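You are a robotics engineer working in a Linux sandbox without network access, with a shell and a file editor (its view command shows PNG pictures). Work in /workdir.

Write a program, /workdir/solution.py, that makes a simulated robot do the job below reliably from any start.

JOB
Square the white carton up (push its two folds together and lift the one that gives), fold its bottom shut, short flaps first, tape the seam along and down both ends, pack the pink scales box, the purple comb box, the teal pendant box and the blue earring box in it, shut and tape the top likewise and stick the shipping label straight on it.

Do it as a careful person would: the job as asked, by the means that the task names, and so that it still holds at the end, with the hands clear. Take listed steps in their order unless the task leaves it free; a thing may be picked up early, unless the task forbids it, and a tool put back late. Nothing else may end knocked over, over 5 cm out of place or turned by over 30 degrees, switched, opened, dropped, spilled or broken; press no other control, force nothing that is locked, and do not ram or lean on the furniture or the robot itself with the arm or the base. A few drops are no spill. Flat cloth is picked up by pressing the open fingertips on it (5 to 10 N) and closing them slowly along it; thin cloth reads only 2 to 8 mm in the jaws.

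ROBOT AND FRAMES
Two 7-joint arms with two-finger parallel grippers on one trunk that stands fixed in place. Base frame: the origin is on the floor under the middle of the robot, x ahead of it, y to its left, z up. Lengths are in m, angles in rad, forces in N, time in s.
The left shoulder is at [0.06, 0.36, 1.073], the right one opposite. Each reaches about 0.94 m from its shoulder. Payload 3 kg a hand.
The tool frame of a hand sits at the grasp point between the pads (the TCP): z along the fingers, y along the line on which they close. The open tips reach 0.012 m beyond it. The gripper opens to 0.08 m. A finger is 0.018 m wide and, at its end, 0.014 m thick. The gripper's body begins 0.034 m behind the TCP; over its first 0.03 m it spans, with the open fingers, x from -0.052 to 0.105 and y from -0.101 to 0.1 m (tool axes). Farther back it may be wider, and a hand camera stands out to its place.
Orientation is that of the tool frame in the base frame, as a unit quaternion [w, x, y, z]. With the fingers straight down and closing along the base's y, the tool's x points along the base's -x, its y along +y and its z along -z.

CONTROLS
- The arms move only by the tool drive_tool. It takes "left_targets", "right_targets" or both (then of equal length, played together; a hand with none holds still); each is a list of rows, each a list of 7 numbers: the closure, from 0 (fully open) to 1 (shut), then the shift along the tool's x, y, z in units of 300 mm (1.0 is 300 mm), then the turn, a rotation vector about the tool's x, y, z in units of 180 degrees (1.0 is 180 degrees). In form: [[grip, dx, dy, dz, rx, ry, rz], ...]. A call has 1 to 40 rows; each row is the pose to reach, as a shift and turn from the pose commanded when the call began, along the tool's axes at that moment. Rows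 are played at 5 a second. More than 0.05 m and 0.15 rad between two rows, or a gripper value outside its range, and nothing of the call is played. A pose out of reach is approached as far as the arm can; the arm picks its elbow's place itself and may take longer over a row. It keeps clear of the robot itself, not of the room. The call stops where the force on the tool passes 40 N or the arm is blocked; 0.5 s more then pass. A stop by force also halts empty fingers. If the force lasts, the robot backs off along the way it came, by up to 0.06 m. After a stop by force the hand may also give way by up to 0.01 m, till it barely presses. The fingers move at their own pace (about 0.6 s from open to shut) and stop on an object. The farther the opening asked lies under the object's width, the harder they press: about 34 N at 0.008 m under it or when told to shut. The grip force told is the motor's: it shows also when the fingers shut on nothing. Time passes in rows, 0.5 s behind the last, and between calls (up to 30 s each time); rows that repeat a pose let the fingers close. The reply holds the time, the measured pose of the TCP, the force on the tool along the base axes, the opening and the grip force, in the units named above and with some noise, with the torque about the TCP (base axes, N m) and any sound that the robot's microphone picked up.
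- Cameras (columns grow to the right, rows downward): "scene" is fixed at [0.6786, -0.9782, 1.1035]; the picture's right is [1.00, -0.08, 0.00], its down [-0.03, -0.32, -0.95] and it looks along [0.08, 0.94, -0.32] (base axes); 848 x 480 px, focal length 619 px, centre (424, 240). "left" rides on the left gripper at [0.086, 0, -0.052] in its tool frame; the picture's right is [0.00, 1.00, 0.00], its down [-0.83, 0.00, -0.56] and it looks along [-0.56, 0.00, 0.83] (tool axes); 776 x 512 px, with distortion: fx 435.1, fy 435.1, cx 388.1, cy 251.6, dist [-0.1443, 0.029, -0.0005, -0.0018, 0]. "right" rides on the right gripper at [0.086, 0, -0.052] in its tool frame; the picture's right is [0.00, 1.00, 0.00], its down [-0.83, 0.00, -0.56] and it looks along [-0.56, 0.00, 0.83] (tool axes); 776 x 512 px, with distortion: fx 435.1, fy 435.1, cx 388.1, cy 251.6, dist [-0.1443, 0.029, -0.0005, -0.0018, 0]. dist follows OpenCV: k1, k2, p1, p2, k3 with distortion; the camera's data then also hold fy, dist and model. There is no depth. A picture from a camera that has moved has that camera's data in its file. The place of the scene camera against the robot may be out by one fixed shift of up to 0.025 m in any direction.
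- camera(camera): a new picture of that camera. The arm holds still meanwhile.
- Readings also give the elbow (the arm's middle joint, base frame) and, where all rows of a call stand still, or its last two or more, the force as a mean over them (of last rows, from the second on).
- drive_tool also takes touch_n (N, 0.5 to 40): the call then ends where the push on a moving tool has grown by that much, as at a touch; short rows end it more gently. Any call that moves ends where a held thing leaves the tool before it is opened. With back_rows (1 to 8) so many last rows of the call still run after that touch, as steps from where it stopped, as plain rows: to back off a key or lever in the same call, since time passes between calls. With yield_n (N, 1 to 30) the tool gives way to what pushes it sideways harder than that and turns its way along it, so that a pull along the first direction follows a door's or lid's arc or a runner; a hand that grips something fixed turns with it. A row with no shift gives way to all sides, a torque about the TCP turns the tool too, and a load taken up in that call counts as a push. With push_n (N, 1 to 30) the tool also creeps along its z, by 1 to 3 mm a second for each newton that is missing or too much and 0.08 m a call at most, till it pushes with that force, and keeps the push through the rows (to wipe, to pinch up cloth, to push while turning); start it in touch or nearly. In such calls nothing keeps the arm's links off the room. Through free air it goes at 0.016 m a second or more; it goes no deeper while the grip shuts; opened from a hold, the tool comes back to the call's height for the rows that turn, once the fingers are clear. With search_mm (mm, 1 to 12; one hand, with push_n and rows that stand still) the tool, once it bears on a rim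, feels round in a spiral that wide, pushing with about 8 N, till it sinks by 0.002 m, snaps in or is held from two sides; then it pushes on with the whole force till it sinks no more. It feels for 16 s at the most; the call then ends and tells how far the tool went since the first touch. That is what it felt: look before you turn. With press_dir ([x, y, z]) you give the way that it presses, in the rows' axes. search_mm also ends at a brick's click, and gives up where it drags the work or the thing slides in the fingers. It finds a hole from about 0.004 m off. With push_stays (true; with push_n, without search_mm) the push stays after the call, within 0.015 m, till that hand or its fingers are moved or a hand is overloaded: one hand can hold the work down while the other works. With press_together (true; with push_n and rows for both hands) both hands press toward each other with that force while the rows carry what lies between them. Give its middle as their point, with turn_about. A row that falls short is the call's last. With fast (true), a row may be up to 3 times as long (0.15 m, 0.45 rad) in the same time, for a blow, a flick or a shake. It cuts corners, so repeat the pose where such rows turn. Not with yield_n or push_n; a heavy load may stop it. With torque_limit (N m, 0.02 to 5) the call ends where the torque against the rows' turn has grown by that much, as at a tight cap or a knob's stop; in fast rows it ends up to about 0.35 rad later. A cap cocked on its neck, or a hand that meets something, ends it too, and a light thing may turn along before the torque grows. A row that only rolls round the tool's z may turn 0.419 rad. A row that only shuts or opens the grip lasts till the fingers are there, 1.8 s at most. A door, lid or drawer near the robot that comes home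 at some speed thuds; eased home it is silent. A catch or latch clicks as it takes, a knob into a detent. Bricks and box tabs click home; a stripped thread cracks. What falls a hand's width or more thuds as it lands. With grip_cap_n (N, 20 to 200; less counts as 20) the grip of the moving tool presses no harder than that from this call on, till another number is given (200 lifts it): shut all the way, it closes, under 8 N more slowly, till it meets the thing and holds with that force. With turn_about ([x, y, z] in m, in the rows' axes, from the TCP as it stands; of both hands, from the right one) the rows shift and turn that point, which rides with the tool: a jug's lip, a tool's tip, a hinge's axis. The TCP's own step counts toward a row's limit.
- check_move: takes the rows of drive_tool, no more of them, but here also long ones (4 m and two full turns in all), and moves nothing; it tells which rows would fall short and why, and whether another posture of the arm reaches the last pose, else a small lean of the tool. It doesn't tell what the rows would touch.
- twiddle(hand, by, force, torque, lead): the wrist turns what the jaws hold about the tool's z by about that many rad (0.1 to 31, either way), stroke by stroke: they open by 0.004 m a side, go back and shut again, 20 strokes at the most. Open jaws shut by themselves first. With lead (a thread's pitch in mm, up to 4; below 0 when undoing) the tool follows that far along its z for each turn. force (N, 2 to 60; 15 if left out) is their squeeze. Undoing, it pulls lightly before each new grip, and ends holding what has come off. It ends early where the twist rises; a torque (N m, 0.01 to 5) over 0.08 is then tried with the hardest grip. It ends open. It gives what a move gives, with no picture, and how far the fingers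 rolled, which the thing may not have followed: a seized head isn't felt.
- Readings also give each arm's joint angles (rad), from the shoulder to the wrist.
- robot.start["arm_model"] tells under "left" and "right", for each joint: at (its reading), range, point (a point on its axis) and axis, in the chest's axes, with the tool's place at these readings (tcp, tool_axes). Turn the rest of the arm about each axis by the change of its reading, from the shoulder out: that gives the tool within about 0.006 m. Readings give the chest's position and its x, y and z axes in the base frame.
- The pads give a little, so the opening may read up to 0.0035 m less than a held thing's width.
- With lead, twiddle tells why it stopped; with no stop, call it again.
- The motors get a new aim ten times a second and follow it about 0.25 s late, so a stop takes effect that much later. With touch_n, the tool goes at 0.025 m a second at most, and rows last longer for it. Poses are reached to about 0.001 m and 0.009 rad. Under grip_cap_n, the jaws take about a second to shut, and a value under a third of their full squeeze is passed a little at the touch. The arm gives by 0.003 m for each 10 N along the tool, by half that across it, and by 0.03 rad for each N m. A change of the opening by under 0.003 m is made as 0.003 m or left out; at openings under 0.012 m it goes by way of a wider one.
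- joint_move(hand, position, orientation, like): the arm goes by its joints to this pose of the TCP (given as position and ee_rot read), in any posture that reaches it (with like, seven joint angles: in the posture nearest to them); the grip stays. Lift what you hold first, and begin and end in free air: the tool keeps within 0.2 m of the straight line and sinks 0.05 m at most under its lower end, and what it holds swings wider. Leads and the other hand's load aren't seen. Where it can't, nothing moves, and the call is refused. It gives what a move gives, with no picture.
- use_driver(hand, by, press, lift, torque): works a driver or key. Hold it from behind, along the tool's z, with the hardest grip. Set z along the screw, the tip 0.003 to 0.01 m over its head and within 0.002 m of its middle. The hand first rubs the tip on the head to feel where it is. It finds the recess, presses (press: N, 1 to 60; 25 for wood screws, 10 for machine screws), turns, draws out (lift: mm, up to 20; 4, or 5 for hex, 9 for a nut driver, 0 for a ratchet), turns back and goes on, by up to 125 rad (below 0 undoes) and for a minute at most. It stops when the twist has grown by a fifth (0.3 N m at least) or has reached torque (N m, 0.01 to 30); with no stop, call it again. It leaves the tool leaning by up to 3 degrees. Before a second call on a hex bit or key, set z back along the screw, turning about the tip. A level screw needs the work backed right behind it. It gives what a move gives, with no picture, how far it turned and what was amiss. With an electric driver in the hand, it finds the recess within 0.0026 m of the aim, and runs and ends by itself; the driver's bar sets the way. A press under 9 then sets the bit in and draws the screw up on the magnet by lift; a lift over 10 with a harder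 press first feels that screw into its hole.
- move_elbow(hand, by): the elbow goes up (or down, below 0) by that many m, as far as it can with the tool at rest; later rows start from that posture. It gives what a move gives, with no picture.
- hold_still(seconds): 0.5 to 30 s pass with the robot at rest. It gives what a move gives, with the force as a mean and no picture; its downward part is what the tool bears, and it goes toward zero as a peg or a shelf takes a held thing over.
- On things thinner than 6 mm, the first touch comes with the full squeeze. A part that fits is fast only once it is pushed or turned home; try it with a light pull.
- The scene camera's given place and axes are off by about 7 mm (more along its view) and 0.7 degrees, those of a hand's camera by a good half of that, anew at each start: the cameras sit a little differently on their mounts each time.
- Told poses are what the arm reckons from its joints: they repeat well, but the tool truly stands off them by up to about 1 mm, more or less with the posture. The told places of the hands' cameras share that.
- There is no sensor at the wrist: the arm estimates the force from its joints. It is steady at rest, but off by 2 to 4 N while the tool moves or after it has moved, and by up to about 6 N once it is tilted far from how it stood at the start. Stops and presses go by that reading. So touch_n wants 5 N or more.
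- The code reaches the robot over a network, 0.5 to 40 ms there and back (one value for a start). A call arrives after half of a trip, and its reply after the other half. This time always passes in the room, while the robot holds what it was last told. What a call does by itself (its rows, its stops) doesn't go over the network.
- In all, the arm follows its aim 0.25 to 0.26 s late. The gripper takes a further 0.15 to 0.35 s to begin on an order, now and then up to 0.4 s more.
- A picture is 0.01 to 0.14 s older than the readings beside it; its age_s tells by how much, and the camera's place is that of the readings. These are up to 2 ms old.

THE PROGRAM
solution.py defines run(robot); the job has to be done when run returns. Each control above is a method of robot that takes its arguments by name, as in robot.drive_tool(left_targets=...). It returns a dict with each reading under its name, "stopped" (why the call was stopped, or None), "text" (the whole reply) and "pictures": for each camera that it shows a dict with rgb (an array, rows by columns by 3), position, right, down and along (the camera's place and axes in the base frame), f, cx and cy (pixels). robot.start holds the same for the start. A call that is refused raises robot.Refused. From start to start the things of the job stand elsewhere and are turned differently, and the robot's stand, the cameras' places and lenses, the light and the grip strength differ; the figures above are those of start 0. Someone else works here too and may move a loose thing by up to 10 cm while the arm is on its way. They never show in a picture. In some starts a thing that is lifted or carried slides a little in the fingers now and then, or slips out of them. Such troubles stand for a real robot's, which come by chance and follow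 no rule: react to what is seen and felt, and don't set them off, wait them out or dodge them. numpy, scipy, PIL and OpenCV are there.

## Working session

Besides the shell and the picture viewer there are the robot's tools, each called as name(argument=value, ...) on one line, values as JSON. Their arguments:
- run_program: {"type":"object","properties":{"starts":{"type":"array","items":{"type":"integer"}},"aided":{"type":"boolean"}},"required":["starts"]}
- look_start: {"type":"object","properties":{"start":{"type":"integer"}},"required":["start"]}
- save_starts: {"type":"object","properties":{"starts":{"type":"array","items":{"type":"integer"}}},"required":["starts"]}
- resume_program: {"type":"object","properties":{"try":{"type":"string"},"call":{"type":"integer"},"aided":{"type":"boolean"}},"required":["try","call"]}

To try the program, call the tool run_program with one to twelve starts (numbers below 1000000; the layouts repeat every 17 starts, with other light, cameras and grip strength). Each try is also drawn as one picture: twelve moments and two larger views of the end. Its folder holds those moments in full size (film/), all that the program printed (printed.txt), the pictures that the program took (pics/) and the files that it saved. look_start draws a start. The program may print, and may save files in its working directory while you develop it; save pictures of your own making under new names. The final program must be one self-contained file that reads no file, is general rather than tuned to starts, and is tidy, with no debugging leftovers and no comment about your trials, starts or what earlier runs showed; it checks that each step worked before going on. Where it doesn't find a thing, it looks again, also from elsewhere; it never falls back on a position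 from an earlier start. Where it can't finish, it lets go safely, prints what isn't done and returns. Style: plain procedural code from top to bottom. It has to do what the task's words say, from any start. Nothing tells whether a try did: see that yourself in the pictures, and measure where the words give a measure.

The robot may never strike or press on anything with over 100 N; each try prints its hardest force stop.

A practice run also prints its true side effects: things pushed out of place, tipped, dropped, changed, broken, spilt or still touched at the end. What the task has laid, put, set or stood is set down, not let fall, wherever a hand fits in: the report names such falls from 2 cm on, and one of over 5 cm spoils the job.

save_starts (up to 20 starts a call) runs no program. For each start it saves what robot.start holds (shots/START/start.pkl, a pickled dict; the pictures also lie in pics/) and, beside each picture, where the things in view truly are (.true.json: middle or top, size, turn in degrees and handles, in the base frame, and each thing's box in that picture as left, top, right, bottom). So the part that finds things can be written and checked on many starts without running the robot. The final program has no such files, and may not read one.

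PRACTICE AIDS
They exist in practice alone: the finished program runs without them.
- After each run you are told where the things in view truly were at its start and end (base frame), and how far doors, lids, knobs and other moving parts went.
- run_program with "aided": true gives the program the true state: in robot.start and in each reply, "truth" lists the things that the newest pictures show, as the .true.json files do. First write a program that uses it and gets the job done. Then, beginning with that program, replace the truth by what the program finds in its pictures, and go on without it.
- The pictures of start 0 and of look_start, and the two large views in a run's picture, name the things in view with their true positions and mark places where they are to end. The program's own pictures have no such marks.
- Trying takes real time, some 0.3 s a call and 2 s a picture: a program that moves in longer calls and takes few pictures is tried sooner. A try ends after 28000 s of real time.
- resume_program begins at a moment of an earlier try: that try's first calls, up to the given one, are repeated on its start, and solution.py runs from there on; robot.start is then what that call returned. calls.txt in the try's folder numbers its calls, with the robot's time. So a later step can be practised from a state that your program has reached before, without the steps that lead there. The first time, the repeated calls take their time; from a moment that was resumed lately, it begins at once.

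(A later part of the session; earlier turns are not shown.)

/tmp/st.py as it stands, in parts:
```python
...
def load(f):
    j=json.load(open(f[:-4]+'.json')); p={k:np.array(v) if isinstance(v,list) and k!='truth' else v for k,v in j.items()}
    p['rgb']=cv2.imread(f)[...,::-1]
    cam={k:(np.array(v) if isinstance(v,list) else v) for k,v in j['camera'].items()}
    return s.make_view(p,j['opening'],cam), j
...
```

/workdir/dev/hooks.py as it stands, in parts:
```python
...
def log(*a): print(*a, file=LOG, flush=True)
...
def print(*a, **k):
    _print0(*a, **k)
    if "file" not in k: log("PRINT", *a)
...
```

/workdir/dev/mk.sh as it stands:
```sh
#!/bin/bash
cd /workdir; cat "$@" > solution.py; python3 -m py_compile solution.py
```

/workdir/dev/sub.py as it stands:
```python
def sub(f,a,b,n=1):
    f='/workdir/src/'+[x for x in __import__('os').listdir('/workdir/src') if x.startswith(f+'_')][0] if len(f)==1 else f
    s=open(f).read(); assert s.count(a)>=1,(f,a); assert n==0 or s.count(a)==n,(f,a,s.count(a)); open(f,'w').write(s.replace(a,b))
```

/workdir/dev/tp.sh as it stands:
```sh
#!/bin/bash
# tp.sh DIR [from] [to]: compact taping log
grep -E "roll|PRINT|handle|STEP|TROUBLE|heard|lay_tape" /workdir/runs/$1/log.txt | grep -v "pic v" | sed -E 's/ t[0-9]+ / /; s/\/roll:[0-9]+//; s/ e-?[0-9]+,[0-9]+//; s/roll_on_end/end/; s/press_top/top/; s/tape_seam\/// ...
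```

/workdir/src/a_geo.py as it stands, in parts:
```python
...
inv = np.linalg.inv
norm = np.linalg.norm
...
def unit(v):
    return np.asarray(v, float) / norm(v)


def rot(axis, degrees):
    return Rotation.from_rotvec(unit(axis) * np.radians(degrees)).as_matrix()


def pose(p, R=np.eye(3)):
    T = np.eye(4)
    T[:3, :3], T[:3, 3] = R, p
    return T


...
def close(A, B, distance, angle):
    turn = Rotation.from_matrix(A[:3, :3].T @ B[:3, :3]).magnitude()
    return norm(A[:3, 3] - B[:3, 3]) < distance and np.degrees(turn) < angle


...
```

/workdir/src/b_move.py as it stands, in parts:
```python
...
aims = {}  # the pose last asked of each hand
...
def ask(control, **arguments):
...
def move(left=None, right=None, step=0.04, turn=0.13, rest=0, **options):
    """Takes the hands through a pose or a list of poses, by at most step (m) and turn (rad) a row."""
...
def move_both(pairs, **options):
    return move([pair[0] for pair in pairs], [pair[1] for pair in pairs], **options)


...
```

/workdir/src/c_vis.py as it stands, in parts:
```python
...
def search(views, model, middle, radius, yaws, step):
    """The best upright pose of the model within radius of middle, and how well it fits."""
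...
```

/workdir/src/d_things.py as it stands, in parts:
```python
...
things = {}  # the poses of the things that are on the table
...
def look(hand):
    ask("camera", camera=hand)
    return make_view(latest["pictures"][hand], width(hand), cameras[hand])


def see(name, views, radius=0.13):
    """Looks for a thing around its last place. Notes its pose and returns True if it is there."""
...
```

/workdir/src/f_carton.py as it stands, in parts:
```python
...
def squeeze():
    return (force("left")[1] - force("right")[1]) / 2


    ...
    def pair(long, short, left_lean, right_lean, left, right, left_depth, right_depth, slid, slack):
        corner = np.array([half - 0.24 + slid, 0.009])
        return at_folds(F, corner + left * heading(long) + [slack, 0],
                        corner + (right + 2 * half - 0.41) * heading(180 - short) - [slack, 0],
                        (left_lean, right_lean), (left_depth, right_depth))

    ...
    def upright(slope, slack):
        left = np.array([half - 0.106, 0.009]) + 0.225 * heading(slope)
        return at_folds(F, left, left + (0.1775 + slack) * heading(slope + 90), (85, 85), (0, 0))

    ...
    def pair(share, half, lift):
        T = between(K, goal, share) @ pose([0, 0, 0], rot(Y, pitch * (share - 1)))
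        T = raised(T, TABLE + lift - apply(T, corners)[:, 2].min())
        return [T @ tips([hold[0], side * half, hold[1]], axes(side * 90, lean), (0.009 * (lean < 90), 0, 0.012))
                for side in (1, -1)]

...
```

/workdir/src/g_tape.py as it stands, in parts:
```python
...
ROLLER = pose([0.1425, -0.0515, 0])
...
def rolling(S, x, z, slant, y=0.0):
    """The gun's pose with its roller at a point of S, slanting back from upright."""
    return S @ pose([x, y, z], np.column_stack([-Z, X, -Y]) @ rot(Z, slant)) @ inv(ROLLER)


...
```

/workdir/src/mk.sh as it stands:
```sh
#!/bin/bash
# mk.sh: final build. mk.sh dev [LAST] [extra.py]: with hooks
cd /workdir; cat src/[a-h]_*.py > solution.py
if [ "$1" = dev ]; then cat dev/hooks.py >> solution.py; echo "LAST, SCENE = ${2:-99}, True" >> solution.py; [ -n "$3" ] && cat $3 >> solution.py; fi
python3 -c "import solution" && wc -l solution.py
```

View /workdir/dev/m.jpg

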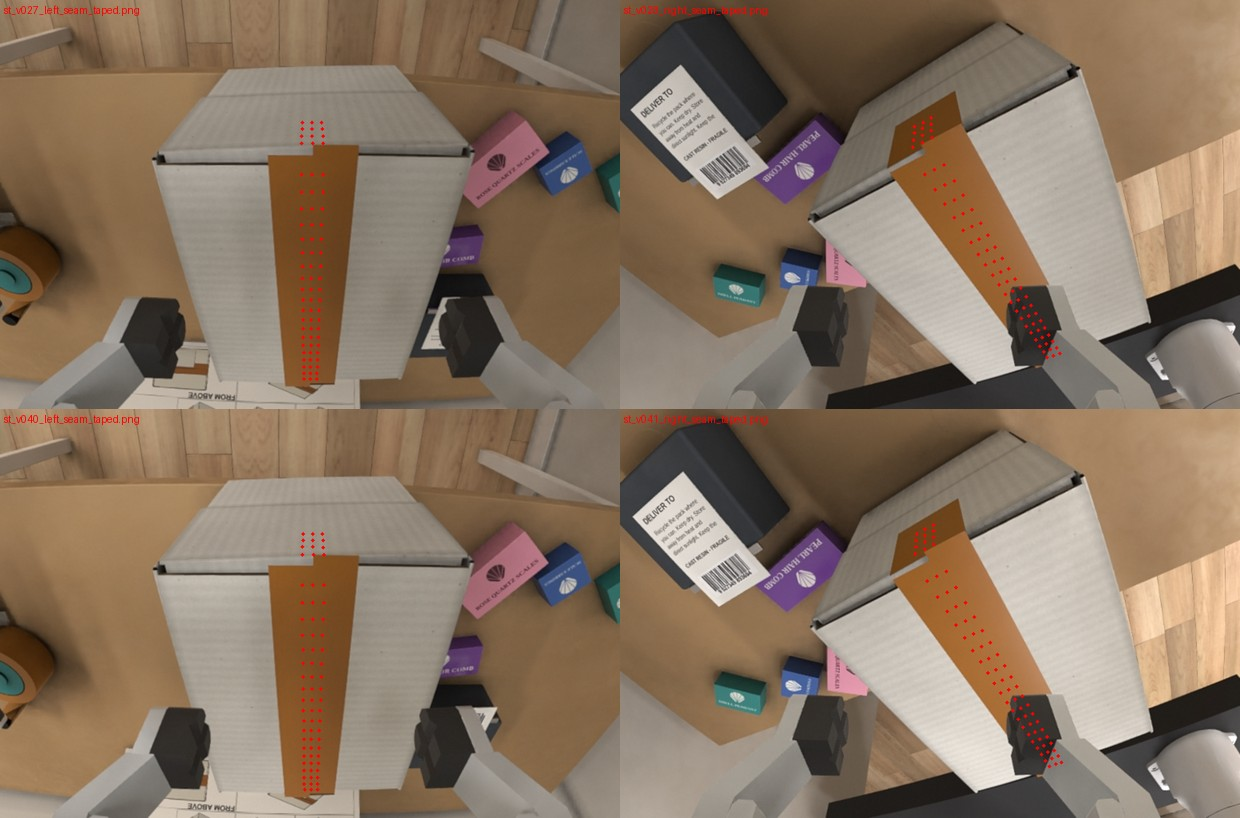

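```bash
cd /workdir; cat > dev/near.py <<'E'
import sys,re,glob
# one line per near-end pass
for d in sorted(sum((glob.glob(a) for a in sys.argv[1:]),[])):
    L=[l for l in open(d+'/log.txt')]
    i=0
    while i<len(L):
        m=re.match(r'(\d+) t\d+ roll_on_end/roll\S* r\[(\d+), (-?\d+), (\d+)\]',L[i])
        if m and int(m[2])<500:
            rows=[];gun=None;j=i
            while j<len(L) and not re.match(r'\d+ t\d+ (lay_tape|return_gun)',L[j]):
                m=re.match(r'(\d+) t\d+ roll_on_end/roll\S* r\[(\d+), (-?\d+), (\d+)\] F\[(-?\d+), (-?\d+), (-?\d+)\] T(\S+) w(\S+)',L[j])
                if m: rows.append((int(m[1]),int(m[2]),int(m[4]),int(m[5]),float(m[8]),float(m[9]),L[j].count('rip')))
                g=re.search(r'gun\[(\S+) (\S+) (\S+)\] y(\S+)',L[j])
                if g: gun=g
                j+=1
            z0=rows[0][2]; last=[r for r in rows if abs(r[2]-z0)<5][-1]
            print(d[5:],rows[0][0],'n',len(rows),'x',rows[0][1],last[1],'z',z0,'T0 %.2f'%rows[0][4],'dT',' '.join('%.2f'%(r[4]-rows[0][4]) for r in [last]+[r for r in rows if abs(r[2]-z0)>=5][-4:]),'Fx',rows[0][3],rows[-1][3],'w',rows[-1][5],'rip',''.join(str(r[6]) for r in rows if r[6] or abs(r[2]-z0)>=5),'gunyaw',gun and gun[4], 'cut', [l.split()[0] for l in L[j:j+12] if 'snap' in l and 'lay_tape' in l][:1], int(L[j].split()[0]))
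            i=j
        i+=1
E
python3 dev/near.py 'runs/08[3-6]_*'; dev/tp.sh 086_start47 140 165
```

```text
083_start11 150 n 22 x 352 363 z 1056 T0 0.43 dT 0.61 0.76 0.64 0.80 0.75 Fx 0 -4 w 29.6 rip 10100 gunyaw -2.0 cut ['172'] 172
083_start11 410 n 22 x 360 371 z 970 T0 0.28 dT 0.70 0.63 0.74 0.85 0.71 Fx 0 -5 w 29.6 rip 10111 gunyaw -3.0 cut ['432'] 432
083_start14 135 n 10 x 365 370 z 1050 T0 0.05 dT 0.83 0.80 0.95 0.92 0.79 Fx -2 -8 w 22.5 rip 11010 gunyaw 0.0 cut ['146'] 145
083_start14 399 n 8 x 374 374 z 969 T0 0.36 dT 0.56 0.49 0.66 0.68 0.72 Fx 1 -5 w 22.2 rip 10110 gunyaw 0.0 cut ['407'] 407
083_start15 150 n 11 x 370 375 z 1054 T0 0.49 dT 0.70 0.78 0.76 0.76 0.94 Fx 2 -4 w 22.4 rip 100101 gunyaw -1.0 cut ['162'] 161
083_start16 134 n 9 x 374 376 z 1051 T0 0.60 dT 0.71 0.64 0.75 0.85 0.88 Fx -1 -8 w 22.4 rip 11010 gunyaw -1.0 cut ['144'] 143
083_start16 387 n 9 x 370 370 z 965 T0 0.61 dT 0.82 0.71 0.90 0.97 0.96 Fx 0 -7 w 22.4 rip 11011 gunyaw 0.0 cut ['397'] 396
083_start3 165 n 20 x 357 364 z 1054 T0 0.28 dT 0.62 0.72 0.64 0.67 0.76 Fx -2 -5 w 28.9 rip 11100100 gunyaw -3.0 cut ['185'] 185
083_start3 413 n 16 x 361 369 z 968 T0 0.11 dT 0.72 0.65 0.74 0.73 0.73 Fx -2 -4 w 26.0 rip 1000101 gunyaw -2.0 cut ['430'] 429
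083_start5 173 n 10 x 366 371 z 1051 T0 0.27 dT 0.75 0.80 0.90 0.74 0.90 Fx -2 -9 w 22.3 rip 11010 gunyaw 1.0 cut ['184'] 183
083_start5 392 n 10 x 367 370 z 964 T0 0.45 dT 0.64 0.79 0.73 0.72 0.91 Fx -1 -8 w 22.4 rip 11011 gunyaw -1.0 cut ['403'] 402
083_start8 178 n 16 x 356 360 z 1055 T0 0.52 dT 0.58 0.50 0.60 0.67 0.57 Fx 0 -4 w 27.1 rip 11010 gunyaw -3.0 cut ['194'] 194
084_start0 165 n 9 x 370 372 z 1052 T0 0.24 dT 0.61 0.77 0.78 0.89 0.74 Fx -3 -9 w 22.3 rip 11010 gunyaw 3.0 cut ['175'] 174
084_start0 452 n 10 x 362 366 z 966 T0 0.13 dT 0.63 0.76 0.71 0.69 0.73 Fx -5 -10 w 22.2 rip 11011 gunyaw 2.0 cut ['463'] 462
084_start15 144 n 9 x 370 371 z 1050 T0 0.69 dT 0.55 0.61 0.67 0.68 0.63 Fx 2 -3 w 22.4 rip 11010 gunyaw 1.0 cut ['154'] 153
084_start2 133 n 11 x 365 372 z 1054 T0 -0.01 dT 0.67 0.75 0.81 0.85 0.85 Fx -4 -9 w 22.3 rip 11010 gunyaw 2.0 cut ['145'] 144
084_start2 394 n 11 x 366 371 z 968 T0 -0.10 dT 0.75 1.09 0.90 0.78 0.96 Fx -4 -9 w 22.7 rip 110011 gunyaw -1.0 cut ['406'] 405
084_start20 173 n 17 x 364 366 z 1054 T0 0.34 dT 0.56 0.52 0.62 0.58 0.56 Fx -3 -10 w 27.6 rip 1100110 gunyaw 0.0 cut ['190'] 190
084_start25 131 n 20 x 356 363 z 1056 T0 0.19 dT 0.68 0.68 0.79 0.82 0.86 Fx -2 -6 w 29.1 rip 110100 gunyaw -3.0 cut ['151'] 151
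084_start25 383 n 17 x 356 360 z 973 T0 0.30 dT 0.63 0.72 0.66 0.68 0.69 Fx -1 -4 w 27.9 rip 110011 gunyaw -5.0 cut ['401'] 400
084_start6 157 n 15 x 366 373 z 1054 T0 0.07 dT 0.98 0.79 0.92 1.07 0.94 Fx -4 -6 w 25.2 rip 1100010 gunyaw 2.0 cut ['173'] 172
084_start6 396 n 13 x 367 374 z 966 T0 0.25 dT 0.77 0.69 0.78 0.71 0.98 Fx -3 -8 w 24.0 rip 110011 gunyaw 0.0 cut ['410'] 409
084_start8 138 n 14 x 360 362 z 1057 T0 0.46 dT 0.63 0.61 0.73 0.60 0.74 Fx 0 -2 w 26.4 rip 00100010 gunyaw -5.0 cut ['152'] 152
084_start8 391 n 18 x 355 357 z 971 T0 0.41 dT 0.74 0.79 0.67 0.85 0.82 Fx 0 -4 w 28.4 rip 11011 gunyaw -4.0 cut ['410'] 409
084_start9 135 n 9 x 366 371 z 1051 T0 -0.07 dT 0.75 0.60 0.70 0.75 0.92 Fx 0 -6 w 22.1 rip 11010 gunyaw 1.0 cut ['145'] 144
084_start9 404 n 9 x 370 372 z 966 T0 0.05 dT 0.66 0.84 0.78 0.99 0.88 Fx -1 -8 w 22.3 rip 11011 gunyaw 0.0 cut ['414'] 413
085_start15 151 n 9 x 367 371 z 1051 T0 0.45 dT 0.67 0.65 0.87 0.80 0.92 Fx 2 -3 w 22.1 rip 11010 gunyaw 1.0 cut ['161'] 160
085_start15 385 n 10 x 361 366 z 967 T0 0.51 dT 0.73 0.69 0.76 0.88 0.83 Fx 2 -2 w 22.1 rip 11011 gunyaw 0.0 cut ['396'] 395
085_start20 153 n 17 x 358 361 z 1055 T0 0.32 dT 0.62 0.53 0.69 0.54 0.63 Fx -3 -8 w 27.6 rip 1100001000 gunyaw 0.0 cut ['170'] 170
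085_start20 399 n 16 x 360 363 z 971 T0 0.16 dT 0.68 0.75 0.79 0.79 0.97 Fx -6 -9 w 27.3 rip 11000101 gunyaw 0.0 cut ['416'] 415
085_start37 171 n 19 x 362 367 z 1057 T0 -0.14 dT 0.56 0.54 0.69 0.67 0.64 Fx 0 -5 w 28.6 rip 0000 gunyaw -5.0 cut [] 190
085_start38 136 n 10 x 368 372 z 1050 T0 0.19 dT 0.57 0.57 0.50 0.48 0.62 Fx -3 -6 w 23.2 rip 110100 gunyaw 2.0 cut ['147'] 146
085_start38 402 n 15 x 366 368 z 965 T0 0.22 dT 0.64 0.63 0.64 0.76 0.77 Fx -2 -6 w 25.3 rip 110011 gunyaw 0.0 cut ['418'] 417
085_start39 132 n 10 x 366 370 z 1051 T0 0.23 dT 0.71 0.82 0.95 0.92 0.95 Fx 1 -6 w 22.3 rip 11010 gunyaw 3.0 cut ['143'] 142
085_start39 363 n 10 x 368 373 z 968 T0 0.31 dT 0.65 0.80 0.79 0.88 0.82 Fx 0 -4 w 22.3 rip 11010 gunyaw 1.0 cut ['373'] 373
085_start40 135 n 10 x 366 371 z 1052 T0 0.15 dT 0.71 0.83 0.66 0.75 0.80 Fx 4 -5 w 22.2 rip 11010 gunyaw 1.0 cut ['146'] 145
085_start40 369 n 10 x 368 373 z 967 T0 0.25 dT 0.64 0.65 0.58 0.54 0.66 Fx 2 -3 w 22.0 rip 11011 gunyaw 0.0 cut ['380'] 379
085_start41 214 n 18 x 364 367 z 1052 T0 0.47 dT 0.64 0.45 0.48 0.32 0.27 Fx 4 3 w 27.2 rip 110010 gunyaw 0.0 cut ['233'] 232
085_start41 463 n 19 x 362 368 z 967 T0 0.31 dT 0.75 0.67 0.72 0.67 0.67 Fx 4 -2 w 27.3 rip 11011 gunyaw 0.0 cut ['483'] 482
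085_start42 131 n 10 x 362 367 z 1051 T0 0.75 dT 0.73 0.76 0.80 0.82 0.86 Fx -3 -5 w 22.7 rip 11010 gunyaw 0.0 cut ['142'] 141
086_start37 153 n 19 x 358 364 z 1053 T0 -0.26 dT 0.70 0.79 0.61 0.67 0.67 Fx -2 -4 w 28.6 rip 11010 gunyaw -2.0 cut ['172'] 172
086_start37 403 n 19 x 360 365 z 970 T0 -0.16 dT 0.59 0.71 0.68 0.63 0.69 Fx 1 -3 w 28.6 rip 11011 gunyaw -2.0 cut ['423'] 422
086_start42 151 n 12 x 368 373 z 1052 T0 0.99 dT 0.52 0.57 0.44 0.61 0.61 Fx 0 -6 w 23.5 rip 1100100 gunyaw -1.0 cut ['164'] 163
086_start42 397 n 11 x 364 370 z 970 T0 0.75 dT 0.76 0.57 0.62 0.76 0.65 Fx -1 -6 w 22.5 rip 11011 gunyaw 0.0 cut ['409'] 408
086_start43 136 n 14 x 367 371 z 1053 T0 0.00 dT 0.72 0.68 0.86 0.92 0.78 Fx 1 -7 w 24.4 rip 11000010 gunyaw 1.0 cut ['151'] 150
086_start45 171 n 9 x 369 372 z 1050 T0 0.26 dT 0.74 0.66 0.68 0.74 0.69 Fx 1 -5 w 22.0 rip 10110 gunyaw 0.0 cut ['181'] 180
086_start46 152 n 17 x 364 368 z 1056 T0 0.39 dT 0.59 0.64 0.65 0.81 0.75 Fx -3 -8 w 27.0 rip 11010 gunyaw 0.0 cut ['170'] 169
086_start46 417 n 17 x 357 364 z 973 T0 0.33 dT 0.61 0.59 0.75 0.72 0.73 Fx -3 -7 w 26.6 rip 110011 gunyaw -2.0 cut ['435'] 434
086_start47 143 n 20 x 358 365 z 1055 T0 0.48 dT 0.58 0.66 0.72 0.56 0.70 Fx -1 -5 w 30.0 rip 0000 gunyaw -4.0 cut ['163'] 163
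086_start48 152 n 18 x 364 371 z 1054 T0 0.21 dT 0.74 0.86 0.75 0.77 0.87 Fx -3 -8 w 27.0 rip 110010 gunyaw -1.0 cut ['171'] 170
086_start48 400 n 20 x 359 365 z 968 T0 0.24 dT 0.77 0.47 0.67 0.87 0.89 Fx -3 -10 w 28.1 rip 110101 gunyaw -2.0 cut ['421'] 420
140 top r[474,-152,1110] F[0,-2,-1] T0.07 w22.0 rip,rip,rip
141 lay_tape r[396,-154,1097] F[0,-2,-2] T-0.20 w22.0 rip,rip,rip
142 lay_tape r[354,-154,1055] F[-1,-2,-6] T0.60 w22.0
143 end r[358,-154,1055] F[-1,-2,-6] T0.48 w22.0
144 end r[360,-154,1056] F[-2,-1,-7] T0.63 w22.0
145 end r[362,-154,1055] F[-4,0,-7] T0.54 w22.2
146 end r[364,-154,1055] F[-4,-1,-8] T0.74 w22.5
147 end r[366,-154,1055] F[-4,-2,-7] T0.81 w22.7
148 end r[365,-154,1055] F[-2,-2,-6] T0.91 w23.0
149 end r[366,-154,1056] F[-3,0,-6] T0.81 w23.5
150 end r[366,-154,1056] F[-3,-1,-8] T0.76 w24.3
151 end r[366,-154,1056] F[-3,-1,-6] T0.91 w24.8
152 end r[366,-154,1055] F[-3,-1,-7] T0.93 w25.3
153 end r[366,-155,1056] F[-4,-1,-6] T0.98 w26.0
154 end r[366,-154,1055] F[-4,0,-7] T0.94 w26.5
155 end r[366,-154,1055] F[-4,-1,-7] T0.98 w27.2
156 end r[365,-154,1056] F[-3,-2,-6] T1.01 w27.8
157 end r[366,-154,1055] F[-4,-1,-7] T1.04 w28.5
158 end r[365,-154,1055] F[-4,-2,-6] T1.06 w29.3
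159 end r[366,-155,1044] F[-5,-2,-6] T1.14 w29.5
160 end r[366,-154,1033] F[-4,-1,-6] T1.20 w29.7
161 end r[366,-154,1022] F[-5,-1,-6] T1.04 w30.0
162 end r[365,-154,1011] F[-5,-1,-6] T1.18 w30.0
163 lay_tape r[395,-153,1038] F[-8,-2,-6] T0.90 w30.2 snap
   handle [-1.  0. -7.] 0.147 plate 11 [-48.  17.   6.]
PRINT Laying the gun down,because a held thing slipped out of the fingers.
   handle [-1.  0. -8.] 0.151 plate 13 [-48.  17.   6.]
   handle [-0.  0. -0.] 0.26 plate 19 [-52.  17.  21.]
PRINT Laying the gun down,because a held thing slipped out of the fingers.
PRINT The tape gun is not back yet,because the gun is not to be seen.
PRINT The tape gun is not back yet,because the gun is not to be seen.
PRINT The tape gun is not back yet,because the gun is not to be seen.
PRINT The tape gun is not back yet,because the gun is not to be seen.
PRINT The tape gun is not back yet,because the gun is not to be seen.
PRINT The tape gun is not back yet,because the gun is not to be seen.
TROUBLE the tape gun could not be laid back [('<lambda>',1243),('tape_seam',1163),('return_gun',1149)]
PRINT TROUBLE tape the bottom the tape gun could not be laid back
```

```bash
cd /workdir; cat > dev/near2.py <<'E'
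import sys,re,glob
out=[]
for d in sorted(sum((glob.glob(a) for a in sys.argv[1:]),[])):
    L=[l for l in open(d+'/log.txt')]
    i=0; C=None; seen=None; lw=90; gun=None; handle=None
    while i<len(L):
        c=re.search(r'C\[(\S+) (\S+) (\S+)\] y(\S+)',L[i])
        if c:
            C=float(c[4]); w=re.search(r'lw=(\d+)',L[i]); lw=int(w[1]) if w else lw
        if 'carton seen' in L[i]: seen=float(L[i].split()[-1])
        g=re.search(r'gun\[(\S+) (\S+) (\S+)\] y(\S+) t(\S+)',L[i])
        if g: gun=g
        m=re.match(r'(\d+) t\d+ roll_on_end/roll\S* r\[(\d+), (-?\d+), (\d+)\]',L[i])
        if m and int(m[2])<500:
            j=i; rips=''; y0=gun[4]; z0=int(m[4]); ys=[]
            while j<len(L) and not re.match(r'\d+ t\d+ (lay_tape|return_gun)',L[j]):
                g=re.search(r'gun\[(\S+) (\S+) (\S+)\] y(\S+) t(\S+)',L[j])
                if g: gun=g
                mm=re.match(r'(\d+) t\d+ roll_on_end/roll\S* r\[(\d+), (-?\d+), (\d+)\]',L[j])
                if mm: rips+=str(L[j].count('rip')) if abs(int(mm[4])-z0)>=5 else '.^'[L[j].count('rip')>0]
                j+=1
            cy=(C+90)%180-90; sgn=1 if z0>1000 else -1
            out.append((float(gun[4])-cy, '%s %s %s seen %.1f C %.0f lw %d gun0 %s gun %s tilt %s %s'%(d[5:],m[1],'bot' if z0>1000 else 'top',seen,cy,lw,y0,gun[4],gun[5],rips)))
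            i=j
        i+=1
for k,s in sorted(out): print(k,s)
E
python3 dev/near2.py 'runs/08[3-6]_*' | head -32
```

```text
-5.0 084_start25 131 bot seen 1.3 C 2 lw 92 gun0 0.0 gun -3.0 tilt 91 ........^.....^.0100
-5.0 084_start25 383 top seen 0.1 C 0 lw 92 gun0 -3.0 gun -5.0 tilt 90 ........^...10011
-5.0 084_start8 138 bot seen -1.1 C 0 lw 92 gun0 -2.0 gun -5.0 tilt 90 ......00100010
-5.0 085_start37 171 bot seen 0.4 C 0 lw 90 gun0 -3.0 gun -5.0 tilt 90 ...............0000
-5.0 086_start47 143 bot seen 1.3 C 1 lw 92 gun0 0.0 gun -4.0 tilt 91 ................0000
-4.0 083_start11 410 top seen 0.9 C 1 lw 92 gun0 -1.0 gun -3.0 tilt 91 ...........^......0111
-4.0 083_start3 165 bot seen 0.1 C 1 lw 92 gun0 0.0 gun -3.0 tilt 91 .........^^^...00100
-4.0 083_start8 178 bot seen 0.1 C 1 lw 92 gun0 -1.0 gun -3.0 tilt 91 .........^..1010
-4.0 084_start8 391 top seen 0.4 C 0 lw 92 gun0 -3.0 gun -4.0 tilt 91 ........^.....1011
-4.0 086_start37 153 bot seen 2.3 C 2 lw 92 gun0 1.0 gun -2.0 tilt 91 .........^.....1010
-3.0 083_start11 150 bot seen 1.1 C 1 lw 92 gun0 1.0 gun -2.0 tilt 91 ............^.....0100
-3.0 086_start37 403 top seen 1.5 C 1 lw 92 gun0 -1.0 gun -2.0 tilt 91 .........^.....1011
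-3.0 086_start48 400 top seen 0.9 C 1 lw 92 gun0 0.0 gun -2.0 tilt 91 ....^..........10101
-2.0 083_start15 150 bot seen 0.8 C 1 lw 92 gun0 -1.0 gun -1.0 tilt 89 .....^00101
-2.0 083_start16 134 bot seen 0.2 C 1 lw 92 gun0 -1.0 gun -1.0 tilt 89 ...^.1010
-2.0 083_start3 413 top seen 0.1 C 0 lw 92 gun0 -1.0 gun -2.0 tilt 90 .........1000101
-2.0 083_start5 392 top seen 0.6 C 1 lw 92 gun0 0.0 gun -1.0 tilt 90 ..^...1011
-2.0 085_start20 399 top seen 2.0 C 2 lw 92 gun0 0.0 gun 0.0 tilt 90 .......^.1000101
-2.0 086_start46 417 top seen 0.1 C 0 lw 91 gun0 -1.0 gun -2.0 tilt 91 .......^....10011
-1.0 083_start14 135 bot seen 1.3 C 1 lw 92 gun0 0.0 gun 0.0 tilt 89 ...^..1010
-1.0 083_start14 399 top seen 0.4 C 1 lw 92 gun0 0.0 gun 0.0 tilt 90 ..^.0110
-1.0 083_start16 387 top seen 1.2 C 1 lw 92 gun0 0.0 gun 0.0 tilt 90 ...^.1011
-1.0 084_start2 394 top seen 0.3 C 0 lw 92 gun0 0.0 gun -1.0 tilt 90 ....^.10011
-1.0 084_start20 173 bot seen 1.5 C 1 lw 91 gun0 1.0 gun 0.0 tilt 91 .......^...100110
-1.0 084_start6 396 top seen 1.2 C 1 lw 92 gun0 0.0 gun 0.0 tilt 90 ....^...10011
-1.0 084_start9 404 top seen 1.4 C 1 lw 92 gun0 0.0 gun 0.0 tilt 90 ...^.1011
-1.0 085_start15 385 top seen 0.4 C 1 lw 92 gun0 0.0 gun 0.0 tilt 90 .....^1011
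-1.0 085_start20 153 bot seen 1.4 C 1 lw 92 gun0 2.0 gun 0.0 tilt 91 .......1100001000
-1.0 085_start38 402 top seen 0.8 C 1 lw 92 gun0 1.0 gun 0.0 tilt 91 ....^.....10011
-1.0 085_start40 369 top seen 1.4 C 1 lw 92 gun0 0.0 gun 0.0 tilt 89 ...^..1011
-1.0 085_start41 214 bot seen 1.4 C 1 lw 91 gun0 1.0 gun 0.0 tilt 92 ......^......10010
-1.0 085_start41 463 top seen 0.4 C 1 lw 91 gun0 1.0 gun 0.0 tilt 91 .......^.......1011
```

```bash
cd /workdir; python3 - <<'E'
import json
j=json.load(open('runs/086_start47/v046_right_see_handle.json'))
for t in j['truth']:
    if 'gun' in t['name']: print(t)
E
python3 - <<'E'
import re,glob
for d in sorted(glob.glob('/workdir/runs/08[3-6]_*')):
    L=open(d+'/log.txt').readlines(); i=0
    while i<len(L):
        m=re.match(r'(\d+) t\d+ roll_on_end/roll\S* r\[(\d+), (-?\d+), (\d+)\]',L[i])
        if m and int(m[2])>700:
            j=i; rips=''; z0=int(m[4]); gs=[]; w=0
            while j<len(L) and not re.match(r'\d+ t\d+ (lay_tape|return_gun)',L[j]):
                g=re.search(r'gun\[(\S+) (\S+) (\S+)\] y(\S+) t(\S+)',L[j])
                if g: gs.append(g[4][:-2]+'/'+g[5])
                mm=re.match(r'(\d+) t\d+ roll_on_end/roll\S* r\[(\d+), (-?\d+), (\d+)\].* w(\S+)',L[j])
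                if mm: rips+=str(L[j].count('rip')) if abs(int(mm[4])-z0)>=5 else '.^'[L[j].count('rip')>0]; w=mm[5]
                j+=1
            if float(w)>25 or '1' not in rips: print(d[14:],m[1],'bot' if z0>1020 else 'top',w,gs[0],gs[-1],rips)
            i=j
        i+=1
E
```

```text
{'name': 'teal tape gun', 'centre': [0.74, -0.421, 0.909], 'size': [0.307, 0.125, 0.058], 'yaw': 90.0, 'tilt': 97, 'foot_top_z': [0.754, 1.065], 'handles': [[0.723, -0.432, 1.002]]}
083_start11 120 bot 26.2 -180/90 -180/90 ......001000001
083_start3 130 bot 27.8 173/91 176/91 ..............1101
083_start8 143 bot 28.1 -178/90 -174/90 .......^.......0110
084_start6 120 bot 25.9 -172/89 -175/90 ....^......100110
084_start8 103 bot 27.7 -179/90 -175/90 ..........1010001
084_start8 360 top 25.4 -169/89 -152/87 .....^...10100
085_start20 366 top 26.9 -180/90 -163/89 ....^...101000001
085_start37 135 bot 27.5 -169/89 -155/88 ........1000010000
085_start41 115 bot 26.0 130/97 132/97 ...........0000
085_start41 181 bot 25.4 172/91 178/91 ....^..0000110
086_start37 119 bot 26.0 -172/89 -170/89 ..........101001
086_start46 385 top 25.8 173/91 -171/89 ...^.^^1000110
086_start47 110 bot 27.5 -172/89 -163/89 ..........0011001
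086_start48 120 bot 25.5 -179/90 178/90 ....^...100010
```

```bash
cd /workdir; grep -H -E "left the tool|PRINT Laying" runs/07[5-9]_*/log.txt runs/08*/log.txt | sed -E 's/runs\///; s/\/log.txt//; s/ F\[.*stopped in/ /; s/: the held.*//' | cut -c1-130; ls -d runs/07[5-9]_* runs/08* | wc -l
```

```text
075_start11:286 t599 stow_box/travel:192 l[813, 190, 874]  row 4 (left hand)
075_start11:335 t693 stow_box/travel:192 l[717, 166, 882]  row 4 (left hand)
075_start8:130 t262 return_gun/withdraw_gun:1011 r[722, -427, 946]  row 11 (right hand)
076_start8:28 t269 roll:1341 r[818, -146, 1117]  row 5 (right hand)
082_start10:145 t311 return_gun/withdraw_gun:1026 r[722, -426, 947]  row 10 (right hand)
082_start10:323 t677 stow_box/travel:198 l[729, 135, 980]  row 14 (left hand)
082_start3:310 t658 return_gun/withdraw_gun:1025 r[412, -322, 1051]  row 6 (right hand)
082_start7:229 t493 stow_box/travel:198 l[647, 105, 922]  row 5 (left hand)
082_start8:157 t335 return_gun/put_gun_back:983 r[725, -524, 799]  row 13 (right hand)
082_start8:210 t445 tape_seam/bring_gun:1016 r[717, -430, 839]  row 27 (right hand)
082_start8:579 t1215 return_gun/withdraw_gun:1025 r[826, -330, 1110]  row 7 (right hand)
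083_start0:PRINT Laying the gun down, because the gun has slid in the fingers.
083_start14:268 t578 stow_box/travel:198 l[820, 218, 909]  row 5 (left hand)
083_start16:148 t322 return_gun/withdraw_gun:1031 r[720, -426, 898]  row 17 (right hand)
083_start5:96 t217 tape_seam/bring_gun:1018 r[721, -425, 916]  row 28 (right hand)
083_start5:PRINT Laying the gun down, because a held thing slipped out of the fingers.
083_start8:98 t217 tape_seam/bring_gun:1018 r[718, -429, 855]  row 28 (right hand)
083_start8:PRINT Laying the gun down, because a held thing slipped out of the fingers.
084_start20:381 t795 tape_seam/bring_gun:1028 r[717, -430, 834]  row 24 (right hand)
084_start20:PRINT Laying the gun down, because a held thing slipped out of the fingers.
084_start9:249 t537 stow_box/travel:198 l[654, 39, 980]  row 19 (left hand)
084_start9:420 t888 return_gun/withdraw_gun:1041 r[715, -433, 822]  row 25 (right hand)
085_start37:PRINT Laying the gun down, because the tape does not take on the carton's end.
085_start38:155 t336 return_gun/put_gun_back:997 r[763, -503, 800]  row 20 (right hand)
085_start41:PRINT Laying the gun down, because the tape does not take on the carton's end.
086_start45:332 t693 stow_box/travel:198 l[694, 83, 981]  row 8 (left hand)
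086_start47:206 t446 tape_seam/bring_gun:1032 r[719, -428, 862]  row 26 (right hand)
086_start47:PRINT Laying the gun down, because a held thing slipped out of the fingers.
086_start47:263 t567 tape_seam/bring_gun:1032 r[811, -176, 982]  row 15 (right hand)
086_start47:PRINT Laying the gun down, because a held thing slipped out of the fingers.
54
```

```bash
cd /workdir; PYTHONPATH=dev python3 - <<'E'
from sub import sub
sub('e', '''    if see(name, [look(hand)]) and close(before, things[name], 0.02, 20):''', '''    if see(name, [look(hand)]) and norm((things[name] - before)[:3, 3]) < 0.02:''')
sub('f', '''    inward = 0.012 * unit(aims["right"][:3, 3] - aims["left"][:3, 3])
    move(pose(inward) @ aims["left"], pose(-inward) @ aims["right"], step=0.0015, touch_n=6)
    ask("hold_still", seconds=4)
''', '''    inward, before = 0.0015 * unit(aims["right"][:3, 3] - aims["left"][:3, 3]), squeeze()
    for _ in range(8):
        move(pose(inward) @ aims["left"], pose(-inward) @ aims["right"], rest=2)
        if squeeze() > before + 6:
            break
    ask("hold_still", seconds=4)  # the creases take a set
''')
sub('f', '''    move_both([pair(0, 0.15, 0.05), pair(0, 0.125, 0)])
''', '''    move_both([pair(0, 0.16, 0.05), pair(0, 0.15, 0)])
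''')
sub('g', '''def rolling(S, x, z, slant, y=0.0):
    """The gun's pose with its roller at a point of S, slanting back from upright."""
    return S @ pose([x, y, z], np.column_stack([-Z, X, -Y]) @ rot(Z, slant)) @ inv(ROLLER)
''', '''def rolling(S, x, z, slant, y=0.0, yaw=0.0):
    """The gun's pose with its roller at a point of S, slanting back from upright."""
    return S @ pose([x, y, z], rot(Z, yaw) @ np.column_stack([-Z, X, -Y]) @ rot(Z, slant)) @ inv(ROLLER)
''')
sub('g', '''        move(right=[rolling(S, *point) @ twisted for point in points], step=step, turn=0.06, rest=2)
''', '''        yaw = 0.2 * max(twist, 0)  # twisted forward, the jaws turn the roller askew
        move(right=[rolling(S, *point, yaw=yaw) @ twisted for point in points], step=step, turn=0.06, rest=2)
''')
E
src/mk.sh dev
```

```text
1372 solution.py
```

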